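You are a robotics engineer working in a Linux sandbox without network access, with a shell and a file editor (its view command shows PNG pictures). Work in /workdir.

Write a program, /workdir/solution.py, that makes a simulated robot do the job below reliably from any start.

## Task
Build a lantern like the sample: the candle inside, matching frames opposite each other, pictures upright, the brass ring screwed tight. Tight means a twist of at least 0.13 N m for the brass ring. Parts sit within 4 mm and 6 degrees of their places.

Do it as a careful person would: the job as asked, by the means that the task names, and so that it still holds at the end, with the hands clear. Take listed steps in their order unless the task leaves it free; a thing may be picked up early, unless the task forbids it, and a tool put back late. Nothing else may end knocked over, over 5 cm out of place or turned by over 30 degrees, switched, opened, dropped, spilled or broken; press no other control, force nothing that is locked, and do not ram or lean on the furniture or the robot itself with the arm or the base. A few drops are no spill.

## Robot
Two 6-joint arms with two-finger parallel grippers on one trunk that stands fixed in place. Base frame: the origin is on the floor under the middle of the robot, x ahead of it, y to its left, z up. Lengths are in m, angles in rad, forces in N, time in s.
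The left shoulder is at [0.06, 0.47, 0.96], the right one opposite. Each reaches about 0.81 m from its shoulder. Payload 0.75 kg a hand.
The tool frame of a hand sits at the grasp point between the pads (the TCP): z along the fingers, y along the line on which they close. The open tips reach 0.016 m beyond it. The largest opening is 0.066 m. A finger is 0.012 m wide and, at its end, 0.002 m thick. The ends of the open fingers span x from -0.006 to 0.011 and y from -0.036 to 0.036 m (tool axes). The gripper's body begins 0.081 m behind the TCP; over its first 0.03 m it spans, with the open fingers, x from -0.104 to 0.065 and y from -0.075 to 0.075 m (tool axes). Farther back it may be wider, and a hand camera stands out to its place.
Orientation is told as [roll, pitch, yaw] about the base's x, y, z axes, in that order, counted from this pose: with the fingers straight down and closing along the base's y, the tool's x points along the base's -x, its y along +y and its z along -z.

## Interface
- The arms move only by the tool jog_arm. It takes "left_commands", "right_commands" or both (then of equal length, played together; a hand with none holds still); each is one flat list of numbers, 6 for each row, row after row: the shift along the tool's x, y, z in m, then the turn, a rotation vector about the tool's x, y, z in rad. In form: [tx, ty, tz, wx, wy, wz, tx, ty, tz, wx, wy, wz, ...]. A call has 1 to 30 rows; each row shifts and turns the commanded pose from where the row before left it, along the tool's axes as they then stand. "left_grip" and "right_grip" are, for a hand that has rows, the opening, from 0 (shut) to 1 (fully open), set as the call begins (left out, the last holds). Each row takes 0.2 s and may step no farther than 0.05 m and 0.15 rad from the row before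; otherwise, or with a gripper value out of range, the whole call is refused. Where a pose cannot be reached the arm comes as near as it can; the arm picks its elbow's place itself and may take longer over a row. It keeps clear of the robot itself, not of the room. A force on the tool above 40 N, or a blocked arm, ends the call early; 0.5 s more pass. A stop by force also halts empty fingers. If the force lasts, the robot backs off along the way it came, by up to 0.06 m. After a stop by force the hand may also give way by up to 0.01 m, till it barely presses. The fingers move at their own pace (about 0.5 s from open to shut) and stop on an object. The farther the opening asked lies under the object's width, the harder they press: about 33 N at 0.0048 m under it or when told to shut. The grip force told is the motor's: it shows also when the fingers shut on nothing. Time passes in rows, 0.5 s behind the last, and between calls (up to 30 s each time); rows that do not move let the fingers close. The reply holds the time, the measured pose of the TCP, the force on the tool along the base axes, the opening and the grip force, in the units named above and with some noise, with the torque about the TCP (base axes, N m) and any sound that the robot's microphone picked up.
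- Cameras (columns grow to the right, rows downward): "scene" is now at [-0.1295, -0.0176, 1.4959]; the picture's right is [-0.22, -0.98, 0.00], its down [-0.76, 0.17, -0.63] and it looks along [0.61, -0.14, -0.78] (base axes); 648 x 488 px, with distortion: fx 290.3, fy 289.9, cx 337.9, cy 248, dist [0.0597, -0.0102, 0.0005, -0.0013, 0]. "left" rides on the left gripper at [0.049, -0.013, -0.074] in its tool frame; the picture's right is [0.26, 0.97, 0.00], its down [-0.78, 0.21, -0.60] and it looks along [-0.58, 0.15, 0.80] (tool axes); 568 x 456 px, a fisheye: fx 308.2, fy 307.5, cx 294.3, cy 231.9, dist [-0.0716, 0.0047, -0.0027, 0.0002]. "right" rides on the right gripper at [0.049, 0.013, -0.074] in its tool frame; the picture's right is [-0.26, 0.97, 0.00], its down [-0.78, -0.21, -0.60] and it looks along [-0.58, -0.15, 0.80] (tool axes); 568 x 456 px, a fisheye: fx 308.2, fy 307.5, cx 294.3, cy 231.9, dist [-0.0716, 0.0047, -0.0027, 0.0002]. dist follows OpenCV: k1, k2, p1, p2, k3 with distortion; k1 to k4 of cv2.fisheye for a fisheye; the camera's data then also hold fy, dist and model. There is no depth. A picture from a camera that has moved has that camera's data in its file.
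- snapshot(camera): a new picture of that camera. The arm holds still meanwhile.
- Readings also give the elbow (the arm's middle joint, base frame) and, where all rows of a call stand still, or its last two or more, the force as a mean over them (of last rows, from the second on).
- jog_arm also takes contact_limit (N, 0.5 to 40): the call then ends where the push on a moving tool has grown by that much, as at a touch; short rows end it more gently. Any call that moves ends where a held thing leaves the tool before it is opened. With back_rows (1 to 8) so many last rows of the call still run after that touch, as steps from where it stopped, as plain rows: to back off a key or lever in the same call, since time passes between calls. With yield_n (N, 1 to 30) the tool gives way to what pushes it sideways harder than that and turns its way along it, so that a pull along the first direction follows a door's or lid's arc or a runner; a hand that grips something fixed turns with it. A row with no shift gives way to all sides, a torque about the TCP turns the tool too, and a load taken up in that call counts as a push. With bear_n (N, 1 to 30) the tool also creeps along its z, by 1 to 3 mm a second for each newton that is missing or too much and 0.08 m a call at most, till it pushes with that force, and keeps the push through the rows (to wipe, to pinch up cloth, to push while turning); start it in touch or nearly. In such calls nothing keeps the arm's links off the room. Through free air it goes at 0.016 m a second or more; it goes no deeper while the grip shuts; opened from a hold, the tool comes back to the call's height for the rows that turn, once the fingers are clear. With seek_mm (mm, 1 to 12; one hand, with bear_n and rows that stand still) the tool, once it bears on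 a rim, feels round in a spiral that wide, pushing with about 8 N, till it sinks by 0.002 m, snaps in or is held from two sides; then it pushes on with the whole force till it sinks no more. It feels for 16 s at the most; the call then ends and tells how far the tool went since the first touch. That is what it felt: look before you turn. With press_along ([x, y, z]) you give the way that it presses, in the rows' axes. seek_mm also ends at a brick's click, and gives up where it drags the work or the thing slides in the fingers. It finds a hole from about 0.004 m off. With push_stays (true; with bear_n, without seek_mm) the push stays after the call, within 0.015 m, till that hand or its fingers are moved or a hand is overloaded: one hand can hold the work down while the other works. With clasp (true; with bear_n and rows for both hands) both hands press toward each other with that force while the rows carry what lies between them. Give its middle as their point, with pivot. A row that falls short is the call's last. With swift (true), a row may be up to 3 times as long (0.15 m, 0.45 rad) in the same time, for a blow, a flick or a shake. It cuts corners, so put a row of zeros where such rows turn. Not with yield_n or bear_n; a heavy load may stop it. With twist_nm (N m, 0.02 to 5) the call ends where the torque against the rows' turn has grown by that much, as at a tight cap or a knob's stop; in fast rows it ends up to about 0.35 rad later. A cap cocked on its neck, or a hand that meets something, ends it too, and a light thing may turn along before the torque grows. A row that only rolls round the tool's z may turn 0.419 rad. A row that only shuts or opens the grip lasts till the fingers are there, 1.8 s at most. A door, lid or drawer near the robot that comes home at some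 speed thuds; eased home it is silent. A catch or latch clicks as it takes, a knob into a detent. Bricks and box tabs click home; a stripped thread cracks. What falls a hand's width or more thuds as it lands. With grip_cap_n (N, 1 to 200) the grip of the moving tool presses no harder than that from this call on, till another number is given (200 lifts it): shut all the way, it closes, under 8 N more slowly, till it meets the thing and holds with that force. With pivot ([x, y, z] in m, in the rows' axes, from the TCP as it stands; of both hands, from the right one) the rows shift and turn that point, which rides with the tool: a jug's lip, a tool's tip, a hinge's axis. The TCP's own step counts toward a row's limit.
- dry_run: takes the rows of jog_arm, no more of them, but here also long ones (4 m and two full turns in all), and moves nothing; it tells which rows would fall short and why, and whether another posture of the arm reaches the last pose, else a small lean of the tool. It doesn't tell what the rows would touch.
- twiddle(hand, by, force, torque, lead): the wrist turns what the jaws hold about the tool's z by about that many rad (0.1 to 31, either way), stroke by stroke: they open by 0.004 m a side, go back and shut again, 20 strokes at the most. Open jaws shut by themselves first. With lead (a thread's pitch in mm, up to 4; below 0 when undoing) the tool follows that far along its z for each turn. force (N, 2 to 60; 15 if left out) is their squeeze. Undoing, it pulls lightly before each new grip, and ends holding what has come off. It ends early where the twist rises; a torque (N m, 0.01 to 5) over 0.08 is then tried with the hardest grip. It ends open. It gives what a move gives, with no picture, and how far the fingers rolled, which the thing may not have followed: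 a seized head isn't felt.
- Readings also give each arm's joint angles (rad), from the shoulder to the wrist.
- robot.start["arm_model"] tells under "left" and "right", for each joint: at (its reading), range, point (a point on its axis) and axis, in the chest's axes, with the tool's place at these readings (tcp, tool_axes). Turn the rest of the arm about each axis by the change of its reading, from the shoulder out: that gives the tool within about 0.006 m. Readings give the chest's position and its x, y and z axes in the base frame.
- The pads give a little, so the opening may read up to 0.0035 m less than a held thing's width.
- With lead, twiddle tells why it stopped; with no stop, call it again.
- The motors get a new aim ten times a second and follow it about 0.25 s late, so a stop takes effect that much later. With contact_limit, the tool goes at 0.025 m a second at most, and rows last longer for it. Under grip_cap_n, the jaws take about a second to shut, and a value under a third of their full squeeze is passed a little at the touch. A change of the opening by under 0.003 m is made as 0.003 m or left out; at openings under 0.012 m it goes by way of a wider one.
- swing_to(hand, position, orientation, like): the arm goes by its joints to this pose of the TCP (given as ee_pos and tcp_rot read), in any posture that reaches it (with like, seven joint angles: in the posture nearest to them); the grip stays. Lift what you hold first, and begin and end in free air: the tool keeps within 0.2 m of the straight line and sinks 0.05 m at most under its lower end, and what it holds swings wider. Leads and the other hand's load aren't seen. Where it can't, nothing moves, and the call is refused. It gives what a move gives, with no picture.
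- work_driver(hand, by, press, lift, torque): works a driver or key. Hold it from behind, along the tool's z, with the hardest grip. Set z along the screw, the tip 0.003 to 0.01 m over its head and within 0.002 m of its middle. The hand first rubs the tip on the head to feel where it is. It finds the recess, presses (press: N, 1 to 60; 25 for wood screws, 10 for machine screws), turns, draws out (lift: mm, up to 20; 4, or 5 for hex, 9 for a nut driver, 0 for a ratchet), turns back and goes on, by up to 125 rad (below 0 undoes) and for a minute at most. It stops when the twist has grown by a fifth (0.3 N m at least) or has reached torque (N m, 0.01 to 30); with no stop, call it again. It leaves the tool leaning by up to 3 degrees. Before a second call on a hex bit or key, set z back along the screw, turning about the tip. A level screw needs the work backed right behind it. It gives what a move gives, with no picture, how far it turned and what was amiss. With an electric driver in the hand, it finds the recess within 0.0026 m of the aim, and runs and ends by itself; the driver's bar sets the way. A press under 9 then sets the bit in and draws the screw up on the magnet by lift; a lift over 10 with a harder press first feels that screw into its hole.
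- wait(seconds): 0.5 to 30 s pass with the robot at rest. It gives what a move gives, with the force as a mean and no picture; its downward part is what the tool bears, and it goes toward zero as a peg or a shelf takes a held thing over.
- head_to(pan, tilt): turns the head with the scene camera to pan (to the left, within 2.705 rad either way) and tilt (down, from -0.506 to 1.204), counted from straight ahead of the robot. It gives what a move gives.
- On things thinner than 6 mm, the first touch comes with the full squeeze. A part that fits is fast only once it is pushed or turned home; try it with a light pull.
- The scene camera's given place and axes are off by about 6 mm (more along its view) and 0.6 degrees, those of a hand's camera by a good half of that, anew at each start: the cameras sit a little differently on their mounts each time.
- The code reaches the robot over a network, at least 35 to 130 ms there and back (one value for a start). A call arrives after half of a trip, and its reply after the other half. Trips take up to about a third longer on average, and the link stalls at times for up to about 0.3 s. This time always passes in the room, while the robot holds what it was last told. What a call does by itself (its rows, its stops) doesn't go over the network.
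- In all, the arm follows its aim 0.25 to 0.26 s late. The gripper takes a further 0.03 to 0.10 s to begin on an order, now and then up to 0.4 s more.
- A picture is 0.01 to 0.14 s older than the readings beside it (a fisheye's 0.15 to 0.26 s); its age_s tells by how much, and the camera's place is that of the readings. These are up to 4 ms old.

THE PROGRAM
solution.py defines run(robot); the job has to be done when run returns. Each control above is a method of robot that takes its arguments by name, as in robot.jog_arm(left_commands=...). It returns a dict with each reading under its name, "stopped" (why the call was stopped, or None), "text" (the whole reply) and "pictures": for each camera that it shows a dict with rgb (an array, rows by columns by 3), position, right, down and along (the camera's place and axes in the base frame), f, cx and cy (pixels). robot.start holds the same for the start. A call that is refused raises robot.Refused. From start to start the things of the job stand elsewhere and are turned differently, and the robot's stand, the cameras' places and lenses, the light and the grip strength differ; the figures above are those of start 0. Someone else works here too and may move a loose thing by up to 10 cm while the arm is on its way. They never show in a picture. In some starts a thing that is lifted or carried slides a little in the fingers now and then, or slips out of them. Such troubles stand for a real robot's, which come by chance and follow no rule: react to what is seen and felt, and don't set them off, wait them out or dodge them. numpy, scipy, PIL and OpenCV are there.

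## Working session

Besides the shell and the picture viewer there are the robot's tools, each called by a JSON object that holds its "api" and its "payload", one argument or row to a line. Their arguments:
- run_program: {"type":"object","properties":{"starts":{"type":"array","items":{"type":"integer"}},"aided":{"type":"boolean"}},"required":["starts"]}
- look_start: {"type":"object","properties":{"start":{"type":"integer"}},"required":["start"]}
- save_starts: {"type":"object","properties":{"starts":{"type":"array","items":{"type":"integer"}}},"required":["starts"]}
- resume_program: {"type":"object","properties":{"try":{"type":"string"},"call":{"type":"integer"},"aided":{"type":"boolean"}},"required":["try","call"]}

Start 0 reads:
time_s: 0.0
left_ee_pos: [0.3435, 0.0845, 0.9962]
left_tcp_rot: [0.011, 0.007, 0.0]
left_ft_force: [0.4, 0.0, 0.1]
left_ft_torque: [-0.01, 0.02, 0.02]
left_gripper_width: 0.0659
left_finger_force: 0.0
left_joint angles: [0.935, 0.438, 0.0, 1.168, 0.002, 1.548, 0.935]
left_elbow: [0.1669, 0.324, 1.2059]
right_ee_pos: [0.2609, -0.1267, 1.0897]
right_tcp_rot: [-0.01, 0.005, 0.002]
right_ft_force: [-1.3, -0.5, -0.9]
right_ft_torque: [-0.01, 0.01, -0.02]
right_gripper_width: 0.0659
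right_finger_force: 0.0
right_joint angles: [1.042, 0.147, 0.0, 1.285, 0.0, 1.723, 1.04]
right_elbow: [0.1119, -0.3811, 1.2481]
chest position: [-0.0, 0.0, 0.9601]
chest axes: [[1.0, -0.0002, 0.0], [0.0002, 1.0, 0.0], [0.0, 0.0, 1.0]]
head pan, tilt: [-0.223, 0.894]
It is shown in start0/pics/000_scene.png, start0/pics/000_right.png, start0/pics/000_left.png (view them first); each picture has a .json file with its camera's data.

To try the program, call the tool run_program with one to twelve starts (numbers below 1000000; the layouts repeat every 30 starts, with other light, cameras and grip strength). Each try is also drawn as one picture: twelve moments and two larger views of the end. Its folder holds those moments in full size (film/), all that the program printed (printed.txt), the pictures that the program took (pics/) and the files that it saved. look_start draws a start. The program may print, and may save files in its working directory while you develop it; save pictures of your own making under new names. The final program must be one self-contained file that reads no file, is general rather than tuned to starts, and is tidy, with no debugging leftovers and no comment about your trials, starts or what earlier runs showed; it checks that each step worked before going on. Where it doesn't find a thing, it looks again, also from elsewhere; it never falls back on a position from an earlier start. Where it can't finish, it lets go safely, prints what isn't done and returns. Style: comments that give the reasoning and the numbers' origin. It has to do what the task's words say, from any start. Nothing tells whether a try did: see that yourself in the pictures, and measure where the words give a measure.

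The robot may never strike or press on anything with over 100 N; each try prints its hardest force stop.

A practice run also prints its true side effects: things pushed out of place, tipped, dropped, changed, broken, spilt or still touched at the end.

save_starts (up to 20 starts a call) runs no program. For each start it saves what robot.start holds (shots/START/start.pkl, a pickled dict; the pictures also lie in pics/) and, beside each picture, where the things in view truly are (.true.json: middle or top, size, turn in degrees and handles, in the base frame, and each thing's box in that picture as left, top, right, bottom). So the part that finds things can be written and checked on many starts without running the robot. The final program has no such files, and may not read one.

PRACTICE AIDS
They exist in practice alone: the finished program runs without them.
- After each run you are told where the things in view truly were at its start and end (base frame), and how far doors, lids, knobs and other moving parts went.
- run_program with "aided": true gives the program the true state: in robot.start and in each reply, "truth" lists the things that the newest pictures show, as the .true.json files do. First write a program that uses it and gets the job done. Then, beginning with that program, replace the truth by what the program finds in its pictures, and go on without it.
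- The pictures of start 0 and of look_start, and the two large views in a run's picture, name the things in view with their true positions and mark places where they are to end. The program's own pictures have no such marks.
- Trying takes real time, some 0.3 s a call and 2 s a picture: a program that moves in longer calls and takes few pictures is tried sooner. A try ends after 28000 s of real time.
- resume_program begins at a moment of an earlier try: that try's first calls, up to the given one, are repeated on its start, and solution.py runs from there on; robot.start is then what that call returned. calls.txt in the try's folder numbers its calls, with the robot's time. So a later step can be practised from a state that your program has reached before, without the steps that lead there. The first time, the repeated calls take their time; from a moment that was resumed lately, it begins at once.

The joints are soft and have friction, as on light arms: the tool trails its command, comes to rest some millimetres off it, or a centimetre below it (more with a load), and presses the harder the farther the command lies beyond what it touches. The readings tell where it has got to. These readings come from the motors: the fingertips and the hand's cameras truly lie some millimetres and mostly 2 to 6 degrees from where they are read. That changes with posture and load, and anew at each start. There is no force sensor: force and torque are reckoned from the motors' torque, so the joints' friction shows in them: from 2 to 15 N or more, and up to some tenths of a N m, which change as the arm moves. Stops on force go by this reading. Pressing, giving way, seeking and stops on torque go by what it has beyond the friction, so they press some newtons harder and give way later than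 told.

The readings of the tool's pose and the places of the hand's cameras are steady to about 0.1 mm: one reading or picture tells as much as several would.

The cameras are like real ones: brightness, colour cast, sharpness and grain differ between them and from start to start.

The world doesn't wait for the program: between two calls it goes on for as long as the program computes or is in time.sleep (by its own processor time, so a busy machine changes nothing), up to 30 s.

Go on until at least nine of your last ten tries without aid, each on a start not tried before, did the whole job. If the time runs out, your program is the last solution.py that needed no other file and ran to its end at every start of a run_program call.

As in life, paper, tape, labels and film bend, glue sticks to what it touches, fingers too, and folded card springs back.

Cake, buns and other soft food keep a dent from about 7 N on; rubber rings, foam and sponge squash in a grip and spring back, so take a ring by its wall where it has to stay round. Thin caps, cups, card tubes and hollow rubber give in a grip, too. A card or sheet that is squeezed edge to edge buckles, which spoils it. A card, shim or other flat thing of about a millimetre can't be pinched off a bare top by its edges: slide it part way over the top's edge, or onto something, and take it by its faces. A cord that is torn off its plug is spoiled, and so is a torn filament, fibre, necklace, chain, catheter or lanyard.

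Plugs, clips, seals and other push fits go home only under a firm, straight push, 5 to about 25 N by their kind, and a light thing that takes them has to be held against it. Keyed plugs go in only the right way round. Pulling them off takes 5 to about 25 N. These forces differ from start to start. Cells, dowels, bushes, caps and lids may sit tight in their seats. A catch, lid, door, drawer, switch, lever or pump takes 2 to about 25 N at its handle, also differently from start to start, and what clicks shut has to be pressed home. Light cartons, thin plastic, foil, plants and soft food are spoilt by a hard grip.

```bash
cd /workdir; ls -laR . | head -50; nproc; free -g; python3 -c "import numpy, scipy, cv2, PIL; print(numpy.__version__, scipy.__version__, cv2.__version__, PIL.__version__)"; for f in start0/pics/*.json; do echo $f; cat $f; echo; done
```

```text
.:
total 16
drwxr-xr-x  4 agent agent 4096 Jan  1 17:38 .
drwxr-xr-x 22 root  root  4096 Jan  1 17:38 ..
drwxr-xr-x  2 agent agent 4096 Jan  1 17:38 pics
drwxr-xr-x  3 agent agent 4096 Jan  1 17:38 start0

./pics:
total 8
drwxr-xr-x 2 agent agent 4096 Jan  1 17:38 .
drwxr-xr-x 4 agent agent 4096 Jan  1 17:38 ..

./start0:
total 12
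drwxr-xr-x 3 agent agent 4096 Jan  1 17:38 .
drwxr-xr-x 4 agent agent 4096 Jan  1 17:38 ..
drwxr-xr-x 2 agent agent 4096 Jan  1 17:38 pics

./start0/pics:
total 1248
drwxr-xr-x 2 agent agent   4096 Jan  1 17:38 .
drwxr-xr-x 3 agent agent   4096 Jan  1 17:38 ..
-rw-r--r-- 1 agent agent    273 Jan  1  1970 000_left.json
-rw-r--r-- 1 agent agent 403037 Jan  1  1970 000_left.png
-rw-r--r-- 1 agent agent    275 Jan  1  1970 000_right.json
-rw-r--r-- 1 agent agent 372741 Jan  1  1970 000_right.png
-rw-r--r-- 1 agent agent    278 Jan  1  1970 000_scene.json
-rw-r--r-- 1 agent agent 474313 Jan  1  1970 000_scene.png
2
               total        used        free      shared  buff/cache   available
Mem:               3           0           3           0           0           3
Swap:              0           0           0
2.3.5 1.16.1 4.12.0 12.3.0
start0/pics/000_left.json
{"position": [0.2956, 0.0711, 1.0704], "right": [-0.256, 0.9666, 0.0119], "down": [0.7808, 0.1995, 0.592], "along": [0.5698, 0.1608, -0.8058], "f": 308.2, "cx": 294.3, "cy": 231.9, "fy": 307.5, "dist": [-0.0716, 0.0047, -0.0027, 0.0002], "model": "fisheye", "age_s": 0.188}
start0/pics/000_right.json
{"position": [0.2122, -0.1132, 1.1645], "right": [0.2544, 0.967, -0.0117], "down": [0.7797, -0.1979, 0.594], "along": [0.5721, -0.1603, -0.8044], "f": 308.2, "cx": 294.3, "cy": 231.9, "fy": 307.5, "dist": [-0.0716, 0.0047, -0.0027, 0.0002], "model": "fisheye", "age_s": 0.24}
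start0/pics/000_scene.json
{"position": [-0.1295, -0.0176, 1.4959], "right": [-0.2212, -0.9752, 0.0], "down": [-0.7605, 0.1725, -0.626], "along": [0.6105, -0.1384, -0.7799], "f": 290.3, "cx": 337.9, "cy": 248.0, "fy": 289.9, "dist": [0.0597, -0.0102, 0.0005, -0.0013, 0], "model": "radial", "age_s": 0.03}
```

View /workdir/start0/pics/000_scene.png

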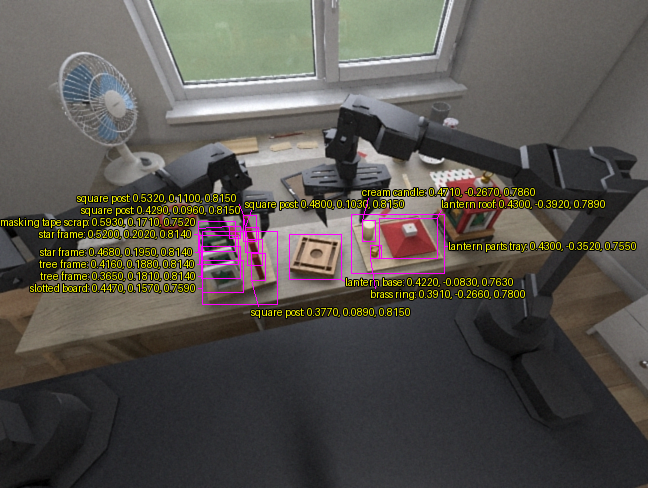

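View /workdir/start0/pics/000_left.png

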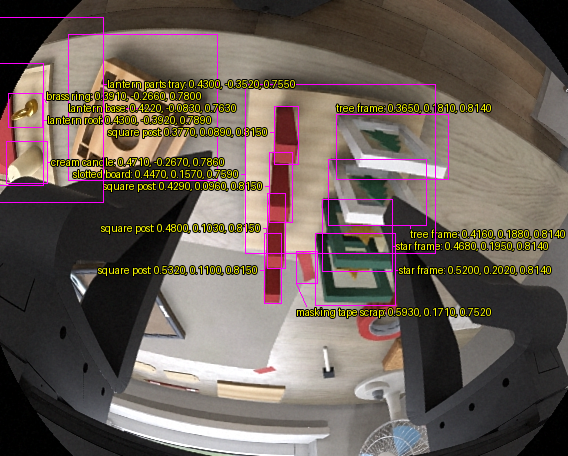

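View /workdir/start0/pics/000_right.png

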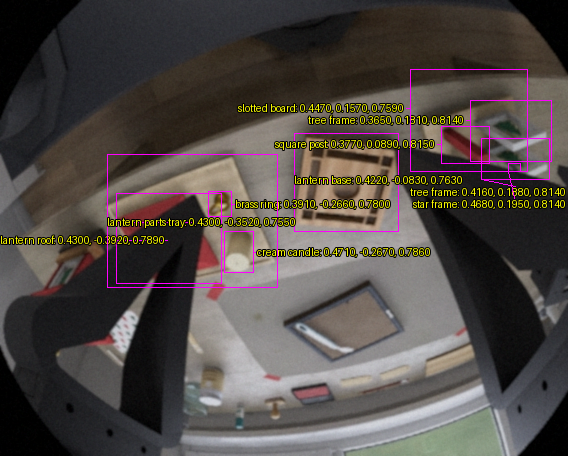

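{"api": "save_starts", "payload": {
  "starts": [0,1,2,3,4,5,6,7,8,9,10,11,12,13,14,15,16,17,18,19]
}}

```text
shots/0: start.pkl, pics/000_scene.true.json, pics/000_right.true.json, pics/000_left.true.json
shots/1: start.pkl, pics/000_scene.true.json, pics/000_right.true.json, pics/000_left.true.json
shots/2: start.pkl, pics/000_scene.true.json, pics/000_right.true.json, pics/000_left.true.json
shots/3: start.pkl, pics/000_scene.true.json, pics/000_right.true.json, pics/000_left.true.json
shots/4: start.pkl, pics/000_scene.true.json, pics/000_right.true.json, pics/000_left.true.json
shots/5: start.pkl, pics/000_scene.true.json, pics/000_right.true.json, pics/000_left.true.json
shots/6: start.pkl, pics/000_scene.true.json, pics/000_right.true.json, pics/000_left.true.json
shots/7: start.pkl, pics/000_scene.true.json, pics/000_right.true.json, pics/000_left.true.json
shots/8: start.pkl, pics/000_scene.true.json, pics/000_right.true.json, pics/000_left.true.json
shots/9: start.pkl, pics/000_scene.true.json, pics/000_right.true.json, pics/000_left.true.json
shots/10: start.pkl, pics/000_scene.true.json, pics/000_right.true.json, pics/000_left.true.json
shots/11: start.pkl, pics/000_scene.true.json, pics/000_right.true.json, pics/000_left.true.json
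shots/12: start.pkl, pics/000_scene.true.json, pics/000_right.true.json, pics/000_left.true.json
shots/13: start.pkl, pics/000_scene.true.json, pics/000_right.true.json, pics/000_left.true.json
shots/14: start.pkl, pics/000_scene.true.json, pics/000_right.true.json, pics/000_left.true.json
shots/15: start.pkl, pics/000_scene.true.json, pics/000_right.true.json, pics/000_left.true.json
shots/16: start.pkl, pics/000_scene.true.json, pics/000_right.true.json, pics/000_left.true.json
shots/17: start.pkl, pics/000_scene.true.json, pics/000_right.true.json, pics/000_left.true.json
shots/18: start.pkl, pics/000_scene.true.json, pics/000_right.true.json, pics/000_left.true.json
shots/19: start.pkl, pics/000_scene.true.json, pics/000_right.true.json, pics/000_left.true.json
```

```bash
cd /workdir; ls -R shots/0; cat shots/0/pics/000_scene.true.json; echo; python3 -c "
import pickle
s=pickle.load(open('shots/0/start.pkl','rb'))
for k,v in s.items():
    if k=='pictures':
        for c,p in v.items(): print(c,{a:(b if a!='rgb' else b.shape) for a,b in p.items()})
    else: print(k,repr(v))
"
```

```text
shots/0:
pics
start.pkl

shots/0/pics:
000_left.json
000_left.png
000_left.true.json
000_right.json
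000_right.png
000_right.true.json
000_scene.json
000_scene.png
000_scene.true.json
{"time_s": 0.0, "things": [{"name": "lantern base", "centre": [0.422, -0.083, 0.763], "size": [0.136, 0.136, 0.026], "yaw": 156.0, "tilt": 0, "foot_top_z": [0.75, 0.776], "box": [289, 234, 341, 279]}, {"name": "square post", "centre": [0.377, 0.089, 0.815], "size": [0.016, 0.016, 0.116], "yaw": -82.0, "tilt": 0, "foot_top_z": [0.757, 0.873], "box": [251, 253, 265, 280]}, {"name": "tree frame", "centre": [0.365, 0.181, 0.814], "size": [0.076, 0.012, 0.114], "yaw": -82.0, "tilt": 0, "foot_top_z": [0.757, 0.871], "box": [202, 260, 243, 292]}, {"name": "square post", "centre": [0.429, 0.096, 0.815], "size": [0.016, 0.016, 0.116], "yaw": -82.0, "tilt": 0, "foot_top_z": [0.757, 0.873], "box": [247, 239, 262, 265]}, {"name": "tree frame", "centre": [0.416, 0.188, 0.814], "size": [0.076, 0.012, 0.114], "yaw": -82.0, "tilt": 0, "foot_top_z": [0.757, 0.871], "box": [201, 246, 240, 278]}, {"name": "square post", "centre": [0.48, 0.103, 0.815], "size": [0.016, 0.016, 0.116], "yaw": -82.0, "tilt": 0, "foot_top_z": [0.757, 0.873], "box": [245, 227, 258, 252]}, {"name": "star frame", "centre": [0.468, 0.195, 0.814], "size": [0.076, 0.012, 0.114], "yaw": -82.0, "tilt": 0, "foot_top_z": [0.757, 0.871], "box": [199, 235, 238, 264]}, {"name": "square post", "centre": [0.532, 0.11, 0.815], "size": [0.016, 0.016, 0.116], "yaw": -82.0, "tilt": 0, "foot_top_z": [0.757, 0.873], "box": [243, 215, 256, 241]}, {"name": "star frame", "centre": [0.52, 0.202, 0.814], "size": [0.076, 0.012, 0.114], "yaw": -82.0, "tilt": 0, "foot_top_z": [0.757, 0.871], "box": [198, 221, 235, 251]}, {"name": "cream candle", "centre": [0.471, -0.267, 0.786], "size": [0.038, 0.038, 0.06], "yaw": -91.0, "tilt": 0, "foot_top_z": [0.756, 0.816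], "box": [362, 220, 375, 241]}, {"name": "lantern roof", "centre": [0.43, -0.392, 0.789], "size": [0.146, 0.146, 0.066], "yaw": -91.0, "tilt": 0, "foot_top_z": [0.756, 0.822], "box": [379, 218, 437, 258]}, {"name": "brass ring", "centre": [0.391, -0.266, 0.78], "size": [0.038, 0.024, 0.048], "yaw": -91.0, "tilt": 0, "foot_top_z": [0.756, 0.804], "box": [370, 245, 381, 258]}, {"name": "slotted board", "centre": [0.447, 0.157, 0.759], "size": [0.19, 0.21, 0.018], "yaw": -82.0, "tilt": 0, "foot_top_z": [0.75, 0.768], "box": [202, 231, 277, 304]}, {"name": "masking tape scrap", "centre": [0.593, 0.171, 0.752], "size": [0.062, 0.02, 0.001], "yaw": -155.0, "tilt": 0, "foot_top_z": [0.749, 0.755], "box": [229, 226, 240, 238]}, {"name": "lantern parts tray", "centre": [0.43, -0.352, 0.755], "size": [0.25, 0.2, 0.01], "yaw": -91.0, "tilt": 0, "foot_top_z": [0.75, 0.76], "box": [351, 214, 444, 273]}]}
stopped None
text 'time_s: 0.0\nleft_ee_pos: [0.3435, 0.0845, 0.9962]\nleft_tcp_rot: [0.011, 0.007, 0.0]\nleft_ft_force: [0.4, 0.0, 0.1]\nleft_ft_torque: [-0.01, 0.02, 0.02]\nleft_gripper_width: 0.0659\nleft_finger_force: 0.0\nleft_joint angles: [0.935, 0.438, 0.0, 1.168, 0.002, 1.548, 0.935]\nleft_elbow: [0.1669, 0.324, 1.2059]\nright_ee_pos: [0.2609, -0.1267, 1.0897]\nright_tcp_rot: [-0.01, 0.005, 0.002]\nright_ft_force: [-1.3, -0.5, -0.9]\nright_ft_torque: [-0.01, 0.01, -0.02]\nright_gripper_width: 0.0659\nright_finger_force: 0.0\nright_joint angles: [1.042, 0.147, 0.0, 1.285, 0.0, 1.723, 1.04]\nright_elbow: [0.1119, -0.3811, 1.2481]\nchest position: [-0.0, 0.0, 0.9601]\nchest axes: [[1.0, -0.0002, 0.0], [0.0002, 1.0, 0.0], [0.0, 0.0, 1.0]]\nhead pan, tilt: [-0.223, 0.894]'
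time_s 0.0
left_ee_pos [0.3435, 0.0845, 0.9962]
left_tcp_rot [0.011, 0.007, 0.0]
left_ft_force [0.4, 0.0, 0.1]
left_ft_torque [-0.01, 0.02, 0.02]
left_gripper_width 0.0659
left_finger_force 0.0
left_joint angles [0.935, 0.438, 0.0, 1.168, 0.002, 1.548, 0.935]
left_elbow [0.1669, 0.324, 1.2059]
right_ee_pos [0.2609, -0.1267, 1.0897]
right_tcp_rot [-0.01, 0.005, 0.002]
right_ft_force [-1.3, -0.5, -0.9]
right_ft_torque [-0.01, 0.01, -0.02]
right_gripper_width 0.0659
right_finger_force 0.0
right_joint angles [1.042, 0.147, 0.0, 1.285, 0.0, 1.723, 1.04]
right_elbow [0.1119, -0.3811, 1.2481]
chest position [-0.0, 0.0, 0.9601]
chest axes [[1.0, -0.0002, 0.0], [0.0002, 1.0, 0.0], [0.0, 0.0, 1.0]]
head pan, tilt [-0.223, 0.894]
scene {'position': array([-0.1295, -0.0176,  1.4959]), 'right': array([-0.2212, -0.9752,  0.    ]), 'down': array([-0.7605,  0.1725, -0.626 ]), 'along': array([ 0.6105, -0.1384, -0.7799]), 'f': 290.3, 'cx': 337.9, 'cy': 248.0, 'fy': 289.9, 'dist': array([ 0.0597, -0.0102,  0.0005, -0.0013,  0.    ]), 'model': 'radial', 'age_s': 0.03, 'rgb': (488, 648, 3)}
right {'position': array([ 0.2122, -0.1132,  1.1645]), 'right': array([ 0.2544,  0.967 , -0.0117]), 'down': array([ 0.7797, -0.1979,  0.594 ]), 'along': array([ 0.5721, -0.1603, -0.8044]), 'f': 308.2, 'cx': 294.3, 'cy': 231.9, 'fy': 307.5, 'dist': array([-0.0716,  0.0047, -0.0027,  0.0002]), 'model': 'fisheye', 'age_s': 0.24, 'rgb': (456, 568, 3)}
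left {'position': array([0.2956, 0.0711, 1.0704]), 'right': array([-0.256 ,  0.9666,  0.0119]), 'down': array([0.7808, 0.1995, 0.592 ]), 'along': array([ 0.5698,  0.1608, -0.8058]), 'f': 308.2, 'cx': 294.3, 'cy': 231.9, 'fy': 307.5, 'dist': array([-0.0716,  0.0047, -0.0027,  0.0002]), 'model': 'fisheye', 'age_s': 0.188, 'rgb': (456, 568, 3)}
arm_model {'left': {'at': [0.93602, 0.43808, 0.0, 1.16815, 0.00087, 1.54863, 0.9348], 'range': [[-3.05433, 3.05433], [-1.81514, 1.22173], [0.0, 0.0], [0.03491, 3.10669], [-3.05433, 3.05433], [-1.8326, 2.19911], [-3.05433, 3.05433]], 'point': [[0.06, 0.47, -0.048], [0.06, 0.47, 0.0], [0.06, 0.47, 0.0], [0.1674, 0.3241, 0.2464], [0.2859, 0.1632, 0.2394], [0.3452, 0.0827, 0.2358], [0.3443, 0.0838, 0.1311]], 'axis': [[0.0, 0.0, -1.0], [0.8052, 0.593, 0.0], [0.0, 0.0, 0.0], [0.8052, 0.593, 0.0], [-0.5926, 0.8047, 0.0353], [0.8052, 0.593, -0.0009], [0.0085, -0.01, 0.9999]], 'slides': [False, False, False, False, False, False, False], 'tcp': [0.3436, 0.0847, 0.0361], 'tool_axes': [[-1.0, 0.0005, 0.0077], [0.0005, 1.0, 0.01], [-0.0077, 0.01, -0.9999]]}, 'right': {'at': [1.04161, 0.14678, 0.0, 1.28474, 0.0, 1.72194, 1.03952], 'range': [[-3.05433, 3.05433], [-1.81514, 1.22173], [0.0, 0.0], [0.03491, 3.10669], [-3.05433, 3.05433], [-1.8326, 2.19911], [-3.05433, 3.05433]], 'point': [[0.06, -0.47, -0.0481], [0.06, -0.47, 0.0], [0.06, -0.47, 0.0], [0.1119, -0.3813, 0.2881], [0.2119, -0.2103, 0.3158], [0.2619, -0.1248, 0.3297], [0.2613, -0.1259, 0.225]], 'axis': [[0.0, 0.0, 1.0], [-0.8632, 0.5049, 0.0], [0.0, 0.0, 0.0], [-0.8632, 0.5049, 0.0], [0.5, 0.8548, 0.1388], [-0.8632, 0.5049, 0.0], [-0.006, -0.0103, -0.9999]], 'slides': [False, False, False, False, False, False, False], 'tcp': [0.2608, -0.1269, 0.13], 'tool_axes': [[-1.0, -0.0012, 0.0052],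 [-0.0013, 0.9999, -0.0102], [-0.0052, -0.0103, -0.9999]]}}
```

{"api": "save_starts", "payload": {
  "starts": [20,21,22,23,24,25,26,27,28,29]
}}

```text
shots/20: start.pkl, pics/000_scene.true.json, pics/000_right.true.json, pics/000_left.true.json
shots/21: start.pkl, pics/000_scene.true.json, pics/000_right.true.json, pics/000_left.true.json
shots/22: start.pkl, pics/000_scene.true.json, pics/000_right.true.json, pics/000_left.true.json
shots/23: start.pkl, pics/000_scene.true.json, pics/000_right.true.json, pics/000_left.true.json
shots/24: start.pkl, pics/000_scene.true.json, pics/000_right.true.json, pics/000_left.true.json
shots/25: start.pkl, pics/000_scene.true.json, pics/000_right.true.json, pics/000_left.true.json
shots/26: start.pkl, pics/000_scene.true.json, pics/000_right.true.json, pics/000_left.true.json
shots/27: start.pkl, pics/000_scene.true.json, pics/000_right.true.json, pics/000_left.true.json
shots/28: start.pkl, pics/000_scene.true.json, pics/000_right.true.json, pics/000_left.true.json
shots/29: start.pkl, pics/000_scene.true.json, pics/000_right.true.json, pics/000_left.true.json
```

```bash
cd /workdir; mkdir -p dev tmp; cat > dev/summ.py <<'E'
import json,pickle,numpy as np
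for s in range(30):
    th={}
    L=[]
    for c in ['scene','left','right']:
        for t in json.load(open(f'shots/{s}/pics/000_{c}.true.json'))['things']:
            k=(t['name'],tuple(t['centre']))
            if k not in th: th[k]=t
    st=pickle.load(open(f'shots/{s}/start.pkl','rb'))
    print('==',s,st['left_ee_pos'],st['right_ee_pos'],st['chest position'],st['head pan, tilt'], st['pictures']['scene']['position'])
    for k,t in sorted(th.items()):
        print('   ',t['name'],t['centre'],t['size'],t['yaw'],t['tilt'],t['foot_top_z'], {a:b for a,b in t.items() if a not in('name','centre','size','yaw','tilt','foot_top_z','box')})
E
python3 dev/summ.py | head -130
```

```text
== 0 [0.3435, 0.0845, 0.9962] [0.2609, -0.1267, 1.0897] [-0.0, 0.0, 0.9601] [-0.223, 0.894] [-0.1295 -0.0176  1.4959]
    brass ring [0.391, -0.266, 0.78] [0.038, 0.024, 0.048] -91.0 0 [0.756, 0.804] {}
    cream candle [0.471, -0.267, 0.786] [0.038, 0.038, 0.06] -91.0 0 [0.756, 0.816] {}
    lantern base [0.422, -0.083, 0.763] [0.136, 0.136, 0.026] 156.0 0 [0.75, 0.776] {}
    lantern parts tray [0.43, -0.352, 0.755] [0.25, 0.2, 0.01] -91.0 0 [0.75, 0.76] {}
    lantern roof [0.43, -0.392, 0.789] [0.146, 0.146, 0.066] -91.0 0 [0.756, 0.822] {}
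    masking tape scrap [0.593, 0.171, 0.752] [0.062, 0.02, 0.001] -155.0 0 [0.749, 0.755] {}
    slotted board [0.447, 0.157, 0.759] [0.19, 0.21, 0.018] -82.0 0 [0.75, 0.768] {}
    square post [0.377, 0.089, 0.815] [0.016, 0.016, 0.116] -82.0 0 [0.757, 0.873] {}
    square post [0.429, 0.096, 0.815] [0.016, 0.016, 0.116] -82.0 0 [0.757, 0.873] {}
    square post [0.48, 0.103, 0.815] [0.016, 0.016, 0.116] -82.0 0 [0.757, 0.873] {}
    square post [0.532, 0.11, 0.815] [0.016, 0.016, 0.116] -82.0 0 [0.757, 0.873] {}
    star frame [0.468, 0.195, 0.814] [0.076, 0.012, 0.114] -82.0 0 [0.757, 0.871] {}
    star frame [0.52, 0.202, 0.814] [0.076, 0.012, 0.114] -82.0 0 [0.757, 0.871] {}
    tree frame [0.365, 0.181, 0.814] [0.076, 0.012, 0.114] -82.0 0 [0.757, 0.871] {}
    tree frame [0.416, 0.188, 0.814] [0.076, 0.012, 0.114] -82.0 0 [0.757, 0.871] {}
== 1 [0.4035, 0.2144, 1.009] [0.3291, -0.1309, 1.0568] [-0.0001, 0.0001, 0.96] [-0.243, 1.131] [-0.1454 -0.0152  1.4788]
    brass ring [0.299, -0.21, 0.764] [0.038, 0.024, 0.048] -41.0 104 [0.746, 0.781] {}
    cream candle [0.386, -0.216, 0.786] [0.038, 0.038, 0.06] -180.0 0 [0.756, 0.816] {}
    lantern base [0.349, -0.062, 0.763] [0.136, 0.136, 0.026] -103.0 0 [0.75, 0.776] {}
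    lantern parts tray [0.333, -0.295, 0.755] [0.25, 0.2, 0.01] -88.0 0 [0.75, 0.76] {}
    lantern roof [0.335, -0.335, 0.789] [0.146, 0.146, 0.066] -88.0 0 [0.756, 0.822] {}
    masking tape scrap [0.493, 0.221, 0.752] [0.062, 0.02, 0.001] -155.0 0 [0.749, 0.755] {}Traceback (most recent call last):
  File "/workdir/dev/summ.py", line 12, in <module>
    print('   ',t['name'],t['centre'],t['size'],t['yaw'],t['tilt'],t['foot_top_z'], {a:b for a,b in t.items() if a not in('name','centre','size','yaw','tilt','foot_top_z','box')})
                                      ~^^^^^^^^
KeyError: 'size'
```

```bash
cd /workdir; cat > dev/mont.py <<'E'
import sys,pickle,numpy as np,cv2
def mont(ims,cols):
    h=max(i.shape[0] for i in ims);w=max(i.shape[1] for i in ims)
    rows=(len(ims)+cols-1)//cols
    o=np.zeros((rows*h,cols*w,3),np.uint8)
    for k,i in enumerate(ims):
        o[(k//cols)*h:(k//cols)*h+i.shape[0],(k%cols)*w:(k%cols)*w+i.shape[1]]=i
    return o
if __name__=='__main__':
  for a in range(0,30,15):
    ims=[]
    for s in range(a,a+15):
        st=pickle.load(open(f'shots/{s}/start.pkl','rb'))
        im=st['pictures']['scene']['rgb'][110:350,100:560,::-1].copy()
        cv2.putText(im,str(s),(5,20),0,0.7,(0,255,255),2)
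        ims.append(im)
    cv2.imwrite(f'tmp/m{a}.png',mont(ims,3))
E
python3 dev/mont.py
```

```text
(no output)
```

View /workdir/tmp/m0.png

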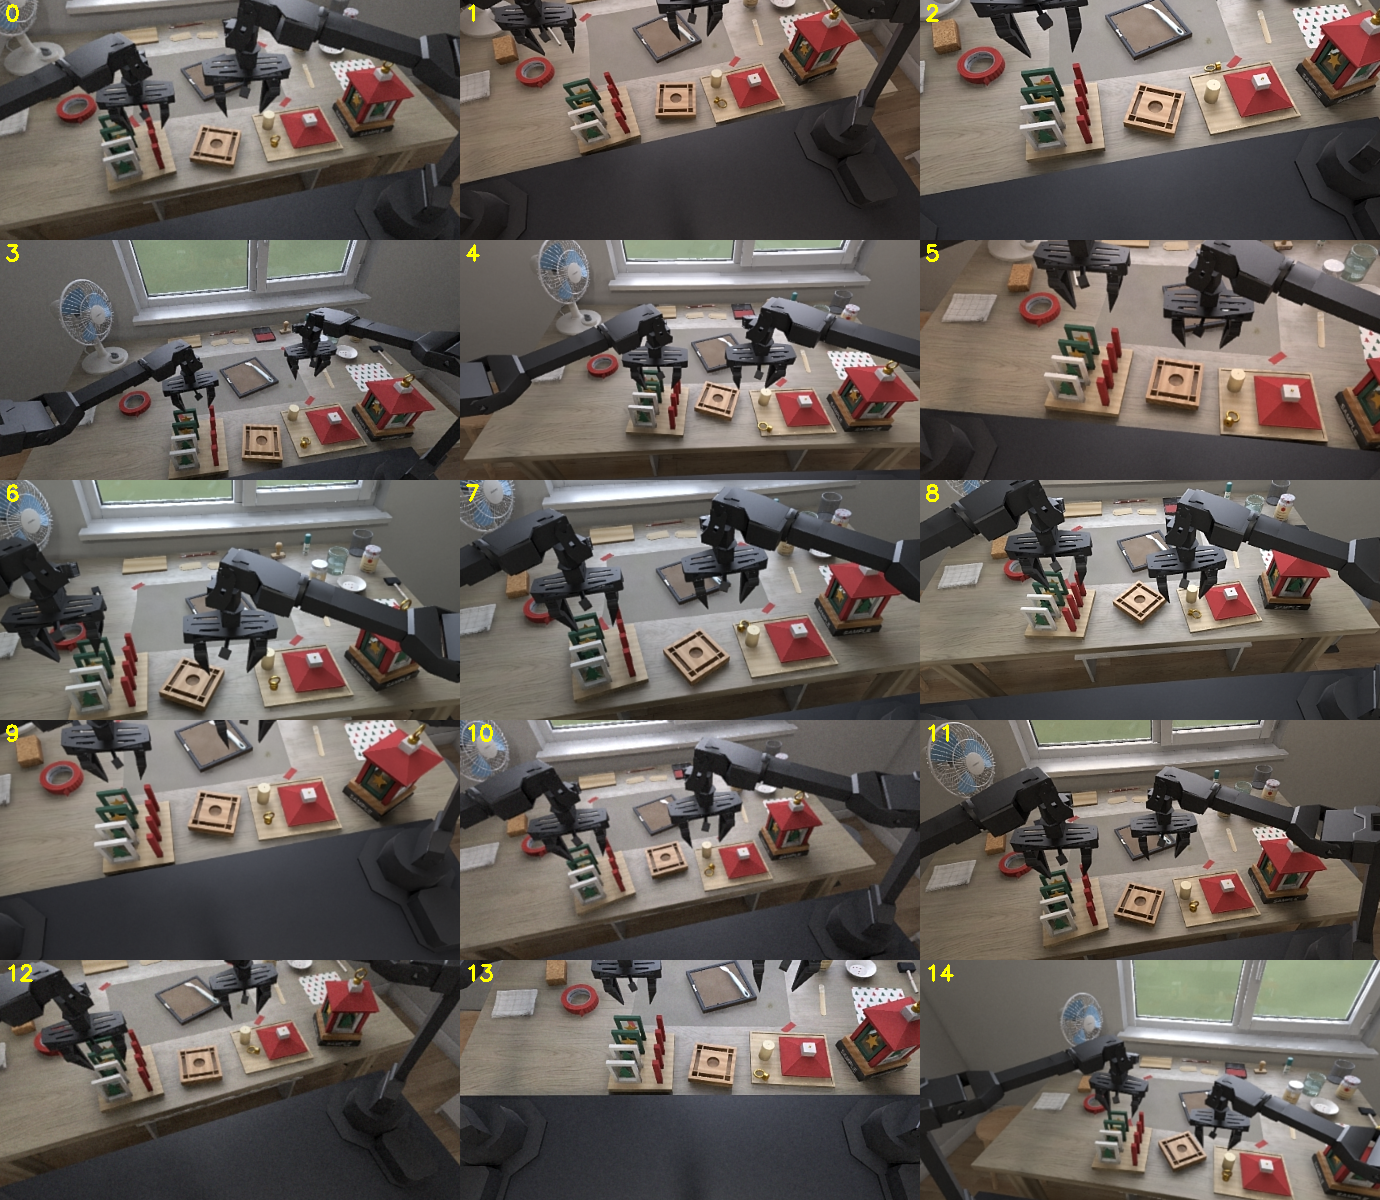

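```bash
cd /workdir; cat > dev/summ.py <<'E'
import json,pickle,numpy as np
def things(s):
    th={}
    for c in ['scene','left','right']:
        for t in json.load(open(f'shots/{s}/pics/000_{c}.true.json'))['things']:
            k=(t['name'],tuple(t.get('centre',())))
            if k not in th: th[k]=t
    return list(th.values())
if __name__=='__main__':
  names=set()
  for s in range(30):
    T=things(s)
    for t in T:
        if t['name'] not in names: names.add(t['name']); print(t)
  for n in ['brass ring','cream candle','lantern base','lantern parts tray','lantern roof','slotted board']:
    print(n)
    for s in range(30):
        for t in things(s):
            if t['name']==n: print('  ',s,t['centre'],t['yaw'],t['tilt'],t['foot_top_z'] if n=='brass ring' else '',end=';')
    print()
E
python3 dev/summ.py
```

```text
{'name': 'lantern base', 'centre': [0.422, -0.083, 0.763], 'size': [0.136, 0.136, 0.026], 'yaw': 156.0, 'tilt': 0, 'foot_top_z': [0.75, 0.776], 'box': [289, 234, 341, 279]}
{'name': 'square post', 'centre': [0.377, 0.089, 0.815], 'size': [0.016, 0.016, 0.116], 'yaw': -82.0, 'tilt': 0, 'foot_top_z': [0.757, 0.873], 'box': [251, 253, 265, 280]}
{'name': 'tree frame', 'centre': [0.365, 0.181, 0.814], 'size': [0.076, 0.012, 0.114], 'yaw': -82.0, 'tilt': 0, 'foot_top_z': [0.757, 0.871], 'box': [202, 260, 243, 292]}
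{'name': 'star frame', 'centre': [0.468, 0.195, 0.814], 'size': [0.076, 0.012, 0.114], 'yaw': -82.0, 'tilt': 0, 'foot_top_z': [0.757, 0.871], 'box': [199, 235, 238, 264]}
{'name': 'cream candle', 'centre': [0.471, -0.267, 0.786], 'size': [0.038, 0.038, 0.06], 'yaw': -91.0, 'tilt': 0, 'foot_top_z': [0.756, 0.816], 'box': [362, 220, 375, 241]}
{'name': 'lantern roof', 'centre': [0.43, -0.392, 0.789], 'size': [0.146, 0.146, 0.066], 'yaw': -91.0, 'tilt': 0, 'foot_top_z': [0.756, 0.822], 'box': [379, 218, 437, 258]}
{'name': 'brass ring', 'centre': [0.391, -0.266, 0.78], 'size': [0.038, 0.024, 0.048], 'yaw': -91.0, 'tilt': 0, 'foot_top_z': [0.756, 0.804], 'box': [370, 245, 381, 258]}
{'name': 'slotted board', 'centre': [0.447, 0.157, 0.759], 'size': [0.19, 0.21, 0.018], 'yaw': -82.0, 'tilt': 0, 'foot_top_z': [0.75, 0.768], 'box': [202, 231, 277, 304]}
{'name': 'masking tape scrap', 'centre': [0.593, 0.171, 0.752], 'size': [0.062, 0.02, 0.001], 'yaw': -155.0, 'tilt': 0, 'foot_top_z': [0.749, 0.755], 'box': [229, 226, 240, 238]}
{'name': 'lantern parts tray', 'centre': [0.43, -0.352, 0.755], 'size': [0.25, 0.2, 0.01], 'yaw': -91.0, 'tilt': 0, 'foot_top_z': [0.75, 0.76], 'box': [351, 214, 444, 273]}
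{'name': 'masking tape strip', 'centre': [0.582, 0.363, 0.762], 'corners': [[0.645, 0.381, 0.762], [0.518, 0.391, 0.75], [0.518, 0.391, 0.773], [0.624, 0.355, 0.773]], 'top_z': 0.774, 'own_corners': [[0.518, 0.391, 0.75], [0.645, 0.382, 0.751], [0.645, 0.382, 0.774], [0.518, 0.391, 0.773]], 'lies_open': 0.17, 'box': [177, 168, 195, 198]}
{'name': 'craft spatula', 'centre': [0.676, -0.194, 0.77], 'size': [0.188, 0.027, 0.011], 'yaw': 26.0, 'tilt': 1, 'foot_top_z': [0.763, 0.776], 'box': [323, 114, 364, 146]}
{'name': 'sample lantern', 'centre': [0.427, -0.613, 0.877], 'size': [0.146, 0.146, 0.254], 'yaw': -110.0, 'tilt': 0, 'foot_top_z': [0.75, 1.004], 'box': [412, 117, 481, 197]}
{'name': 'masking tape roll', 'centre': [0.59, 0.455, 0.762], 'size': [0.119, 0.119, 0.024], 'yaw': -70.0, 'tilt': 0, 'foot_top_z': [0.75, 0.774], 'box': [208, 174, 247, 204]}
brass ring
   0 [0.391, -0.266, 0.78] -91.0 0 [0.756, 0.804];   1 [0.299, -0.21, 0.764] -41.0 104 [0.746, 0.781];   2 [0.461, -0.294, 0.759] 176.0 99 [0.738, 0.781];   3 [0.286, -0.32, 0.764] 47.0 104 [0.746, 0.781];   4 [0.361, -0.248, 0.766] 144.0 98 [0.75, 0.782];   5 [0.263, -0.134, 0.764] 58.0 104 [0.745, 0.783];   6 [0.446, -0.201, 0.78] -89.0 0 [0.756, 0.804];   7 [0.501, -0.263, 0.766] 39.0 97 [0.746, 0.785];   8 [0.451, -0.185, 0.764] -16.0 104 [0.746, 0.781];   9 [0.304, -0.198, 0.78] -92.0 0 [0.756, 0.804];   10 [0.398, -0.168, 0.764] -133.0 104 [0.746, 0.781];   11 [0.334, -0.205, 0.78] -89.0 0 [0.756, 0.804];   12 [0.433, -0.285, 0.764] 133.0 104 [0.746, 0.781];   13 [0.283, -0.201, 0.764] 135.0 104 [0.745, 0.783];   14 [0.391, -0.124, 0.78] -90.0 0 [0.756, 0.804];   15 [0.312, -0.163, 0.78] -88.0 0 [0.756, 0.804];   16 [0.315, -0.204, 0.764] -83.0 104 [0.746, 0.781];   17 [0.321, -0.26, 0.766] -163.0 98 [0.751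, 0.781];   18 [0.247, -0.137, 0.766] -49.0 98 [0.751, 0.781];   19 [0.298, -0.19, 0.764] 46.0 104 [0.747, 0.782];   20 [0.44, -0.21, 0.764] -99.0 104 [0.746, 0.781];   21 [0.311, -0.255, 0.78] -97.0 0 [0.756, 0.804];   22 [0.415, -0.177, 0.764] -165.0 104 [0.746, 0.781];   23 [0.296, -0.123, 0.78] -88.0 0 [0.756, 0.804];   24 [0.374, -0.134, 0.78] -98.0 0 [0.756, 0.804];   25 [0.303, -0.145, 0.78] -90.0 0 [0.756, 0.804];   26 [0.289, -0.187, 0.78] -88.0 0 [0.756, 0.804];   27 [0.465, -0.196, 0.78] -96.0 0 [0.756, 0.804];   28 [0.264, -0.125, 0.759] -93.0 99 [0.738, 0.781];   29 [0.293, -0.145, 0.764] -85.0 104 [0.745, 0.783];
cream candle
   0 [0.471, -0.267, 0.786] -91.0 0 ;   1 [0.386, -0.216, 0.786] -180.0 0 ;   2 [0.357, -0.262, 0.786] -102.0 0 ;   3 [0.4, -0.312, 0.786] -175.0 0 ;   4 [0.473, -0.27, 0.786] -89.0 0 ;   5 [0.359, -0.142, 0.786] -88.0 0 ;   6 [0.526, -0.199, 0.786] -89.0 0 ;   7 [0.438, -0.268, 0.786] 8.0 0 ;   8 [0.522, -0.183, 0.786] -84.0 0 ;   9 [0.384, -0.201, 0.786] -92.0 0 ;   10 [0.481, -0.177, 0.786] -173.0 0 ;   11 [0.392, -0.19, 0.786] 102.0 0 ;   12 [0.485, -0.274, 0.786] -93.0 0 ;   13 [0.355, -0.221, 0.786] -116.0 0 ;   14 [0.439, -0.131, 0.786] -164.0 0 ;   15 [0.371, -0.173, 0.786] -50.0 0 ;   16 [0.388, -0.221, 0.786] -93.0 0 ;   17 [0.383, -0.277, 0.786] -87.0 0 ;   18 [0.317, -0.123, 0.786] -91.0 0 ;   19 [0.384, -0.178, 0.786] -21.0 0 ;   20 [0.525, -0.237, 0.786] 119.0 0 ;   21 [0.408, -0.284, 0.786] -5.0 0 ;   22 [0.529, -0.167, 0.786] -89.0 0 ;   23 [0.376, -0.12, 0.786] -88.0 0 ;   24 [0.453, -0.145, 0.786] -98.0 0 ;   25 [0.383, -0.145, 0.786] -90.0 0 ;   26 [0.35, -0.17, 0.786] 109.0 0 ;   27 [0.564, -0.198, 0.786] -179.0 0 ;   28 [0.379, -0.157, 0.786] 80.0 0 ;   29 [0.379, -0.156, 0.786] -85.0 0 ;
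lantern base
   0 [0.422, -0.083, 0.763] 156.0 0 ;   1 [0.349, -0.062, 0.763] -103.0 0 ;   2 [0.346, -0.104, 0.763] 64.0 0 ;   3 [0.311, -0.165, 0.763] 167.0 0 ;   4 [0.484, -0.103, 0.763] -21.0 0 ;   5 [0.353, 0.012, 0.763] 176.0 0 ;   6 [0.487, 0.023, 0.763] -29.0 0 ;   7 [0.416, -0.098, 0.763] 28.0 0 ;   8 [0.524, 0.001, 0.763] -135.0 0 ;   9 [0.362, -0.048, 0.763] 69.0 0 ;   10 [0.491, -0.02, 0.763] -84.0 0 ;   11 [0.381, -0.034, 0.763] 155.0 0 ;   12 [0.43, -0.089, 0.763] -8.0 0 ;   13 [0.32, -0.055, 0.763] 81.0 0 ;   14 [0.479, 0.037, 0.763] 33.0 0 ;   15 [0.332, 0.008, 0.763] 77.0 0 ;   16 [0.37, -0.063, 0.763] -18.0 0 ;   17 [0.343, -0.103, 0.763] 107.0 0 ;   18 [0.345, 0.052, 0.763] 164.0 0 ;   19 [0.363, 0.076, 0.763] 112.0 0 ;   20 [0.475, -0.059, 0.763] -102.0 0 ;   21 [0.348, -0.087, 0.763] -15.0 0 ;   22 [0.468, -0.008, 0.763] -86.0 0 ;   23 [0.33, 0.023, 0.763] 170.0 0 ;   24 [0.396, 0.024, 0.763] -23.0 0 ;   25 [0.311, 0.023, 0.763] -167.0 0 ;   26 [0.374, -0.011, 0.763] 32.0 0 ;   27 [0.534, -0.004, 0.763] 160.0 0 ;   28 [0.345, 0.009, 0.763] 154.0 0 ;   29 [0.339, 0.011, 0.763] -39.0 0 ;
lantern parts tray
   0 [0.43, -0.352, 0.755] -91.0 0 ;   1 [0.333, -0.295, 0.755] -88.0 0 ;   2 [0.349, -0.351, 0.755] -88.0 0 ;   3 [0.337, -0.401, 0.755] -89.0 0 ;   4 [0.434, -0.356, 0.755] -89.0 0 ;   5 [0.322, -0.229, 0.755] -88.0 0 ;   6 [0.488, -0.285, 0.755] -89.0 0 ;   7 [0.423, -0.358, 0.755] -89.0 0 ;   8 [0.492, -0.272, 0.755] -84.0 0 ;   9 [0.341, -0.285, 0.755] -92.0 0 ;   10 [0.42, -0.258, 0.755] -91.0 0 ;   11 [0.376, -0.289, 0.755] -89.0 0 ;   12 [0.441, -0.357, 0.755] -93.0 0 ;   13 [0.348, -0.301, 0.755] -93.0 0 ;   14 [0.431, -0.209, 0.755] -90.0 0 ;   15 [0.355, -0.246, 0.755] -88.0 0 ;   16 [0.344, -0.303, 0.755] -93.0 0 ;   17 [0.347, -0.364, 0.755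] -87.0 0 ;   18 [0.329, -0.219, 0.755] -87.0 0 ;   19 [0.361, -0.259, 0.755] -93.0 0 ;   20 [0.492, -0.306, 0.755] -94.0 0 ;   21 [0.34, -0.345, 0.755] -97.0 0 ;   22 [0.491, -0.253, 0.755] -89.0 0 ;   23 [0.339, -0.206, 0.755] -88.0 0 ;   24 [0.402, -0.223, 0.755] -98.0 0 ;   25 [0.344, -0.23, 0.755] -90.0 0 ;   26 [0.332, -0.27, 0.755] -88.0 0 ;   27 [0.496, -0.285, 0.755] -96.0 0 ;   28 [0.361, -0.257, 0.755] -86.0 0 ;
lantern roof
   0 [0.43, -0.392, 0.789] -91.0 0 ;   1 [0.335, -0.335, 0.789] -88.0 0 ;   2 [0.351, -0.391, 0.789] -88.0 0 ;   3 [0.338, -0.441, 0.789] -89.0 0 ;   4 [0.435, -0.396, 0.789] -89.0 0 ;   5 [0.324, -0.269, 0.789] -88.0 0 ;   6 [0.489, -0.325, 0.789] -89.0 0 ;   7 [0.423, -0.398, 0.789] -89.0 0 ;   8 [0.496, -0.311, 0.789] -84.0 0 ;   9 [0.34, -0.325, 0.789] -92.0 0 ;   10 [0.419, -0.298, 0.789] -91.0 0 ;   11 [0.377, -0.329, 0.789] -89.0 0 ;   12 [0.439, -0.397, 0.789] -93.0 0 ;   13 [0.346, -0.341, 0.789] -93.0 0 ;   14 [0.431, -0.249, 0.789] -90.0 0 ;   15 [0.357, -0.286, 0.789] -88.0 0 ;   16 [0.341, -0.343, 0.789] -93.0 0 ;   17 [0.349, -0.404, 0.789] -87.0 0 ;   18 [0.331, -0.259, 0.789] -87.0 0 ;   19 [0.359, -0.299, 0.789] -93.0 0 ;   20 [0.489, -0.346, 0.789] -94.0 0 ;   21 [0.335, -0.384, 0.789] -97.0 0 ;   22 [0.492, -0.293, 0.789] -89.0 0 ;   23 [0.341, -0.246, 0.789] -88.0 0 ;   24 [0.397, -0.263, 0.789] -98.0 0 ;   25 [0.344, -0.27, 0.789] -90.0 0 ;   26 [0.333, -0.31, 0.789] -88.0 0 ;   27 [0.491, -0.324, 0.789] -96.0 0 ;   28 [0.363, -0.297, 0.789] -86.0 0 ;   29 [0.35, -0.284, 0.789] -85.0 0 ;
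slotted board
   0 [0.447, 0.157, 0.759] -82.0 0 ;   1 [0.337, 0.183, 0.759] -84.0 0 ;   2 [0.359, 0.136, 0.759] -91.0 0 ;   3 [0.339, 0.056, 0.759] -92.0 0 ;   4 [0.454, 0.107, 0.759] -96.0 0 ;   5 [0.348, 0.239, 0.759] -92.0 0 ;   6 [0.51, 0.244, 0.759] -87.0 0 ;   7 [0.447, 0.151, 0.759] -81.0 0 ;   8 [0.501, 0.269, 0.759] -97.0 0 ;   9 [0.328, 0.183, 0.759] -91.0 0 ;   10 [0.45, 0.215, 0.759] -78.0 0 ;   11 [0.395, 0.183, 0.759] -81.0 0 ;   12 [0.459, 0.144, 0.759] -89.0 0 ;   13 [0.335, 0.165, 0.759] -90.0 0 ;   14 [0.459, 0.257, 0.759] -86.0 0 ;   15 [0.337, 0.223, 0.759] -94.0 0 ;   16 [0.357, 0.153, 0.759] -95.0 0 ;   17 [0.34, 0.154, 0.759] -81.0 0 ;   18 [0.357, 0.278, 0.759] -86.0 0 ;   19 [0.365, 0.3, 0.759] -87.0 0 ;   20 [0.487, 0.161, 0.759] -87.0 0 ;   21 [0.336, 0.126, 0.759] -83.0 0 ;   22 [0.492, 0.205, 0.759] -88.0 0 ;   23 [0.337, 0.309, 0.759] -92.0 0 ;   24 [0.408, 0.242, 0.759] -97.0 0 ;   25 [0.349, 0.236, 0.759] -88.0 0 ;   26 [0.347, 0.236, 0.759] -86.0 0 ;   28 [0.344, 0.245, 0.759] -99.0 0 ;   29 [0.346, 0.277, 0.759] -100.0 0 ;
```

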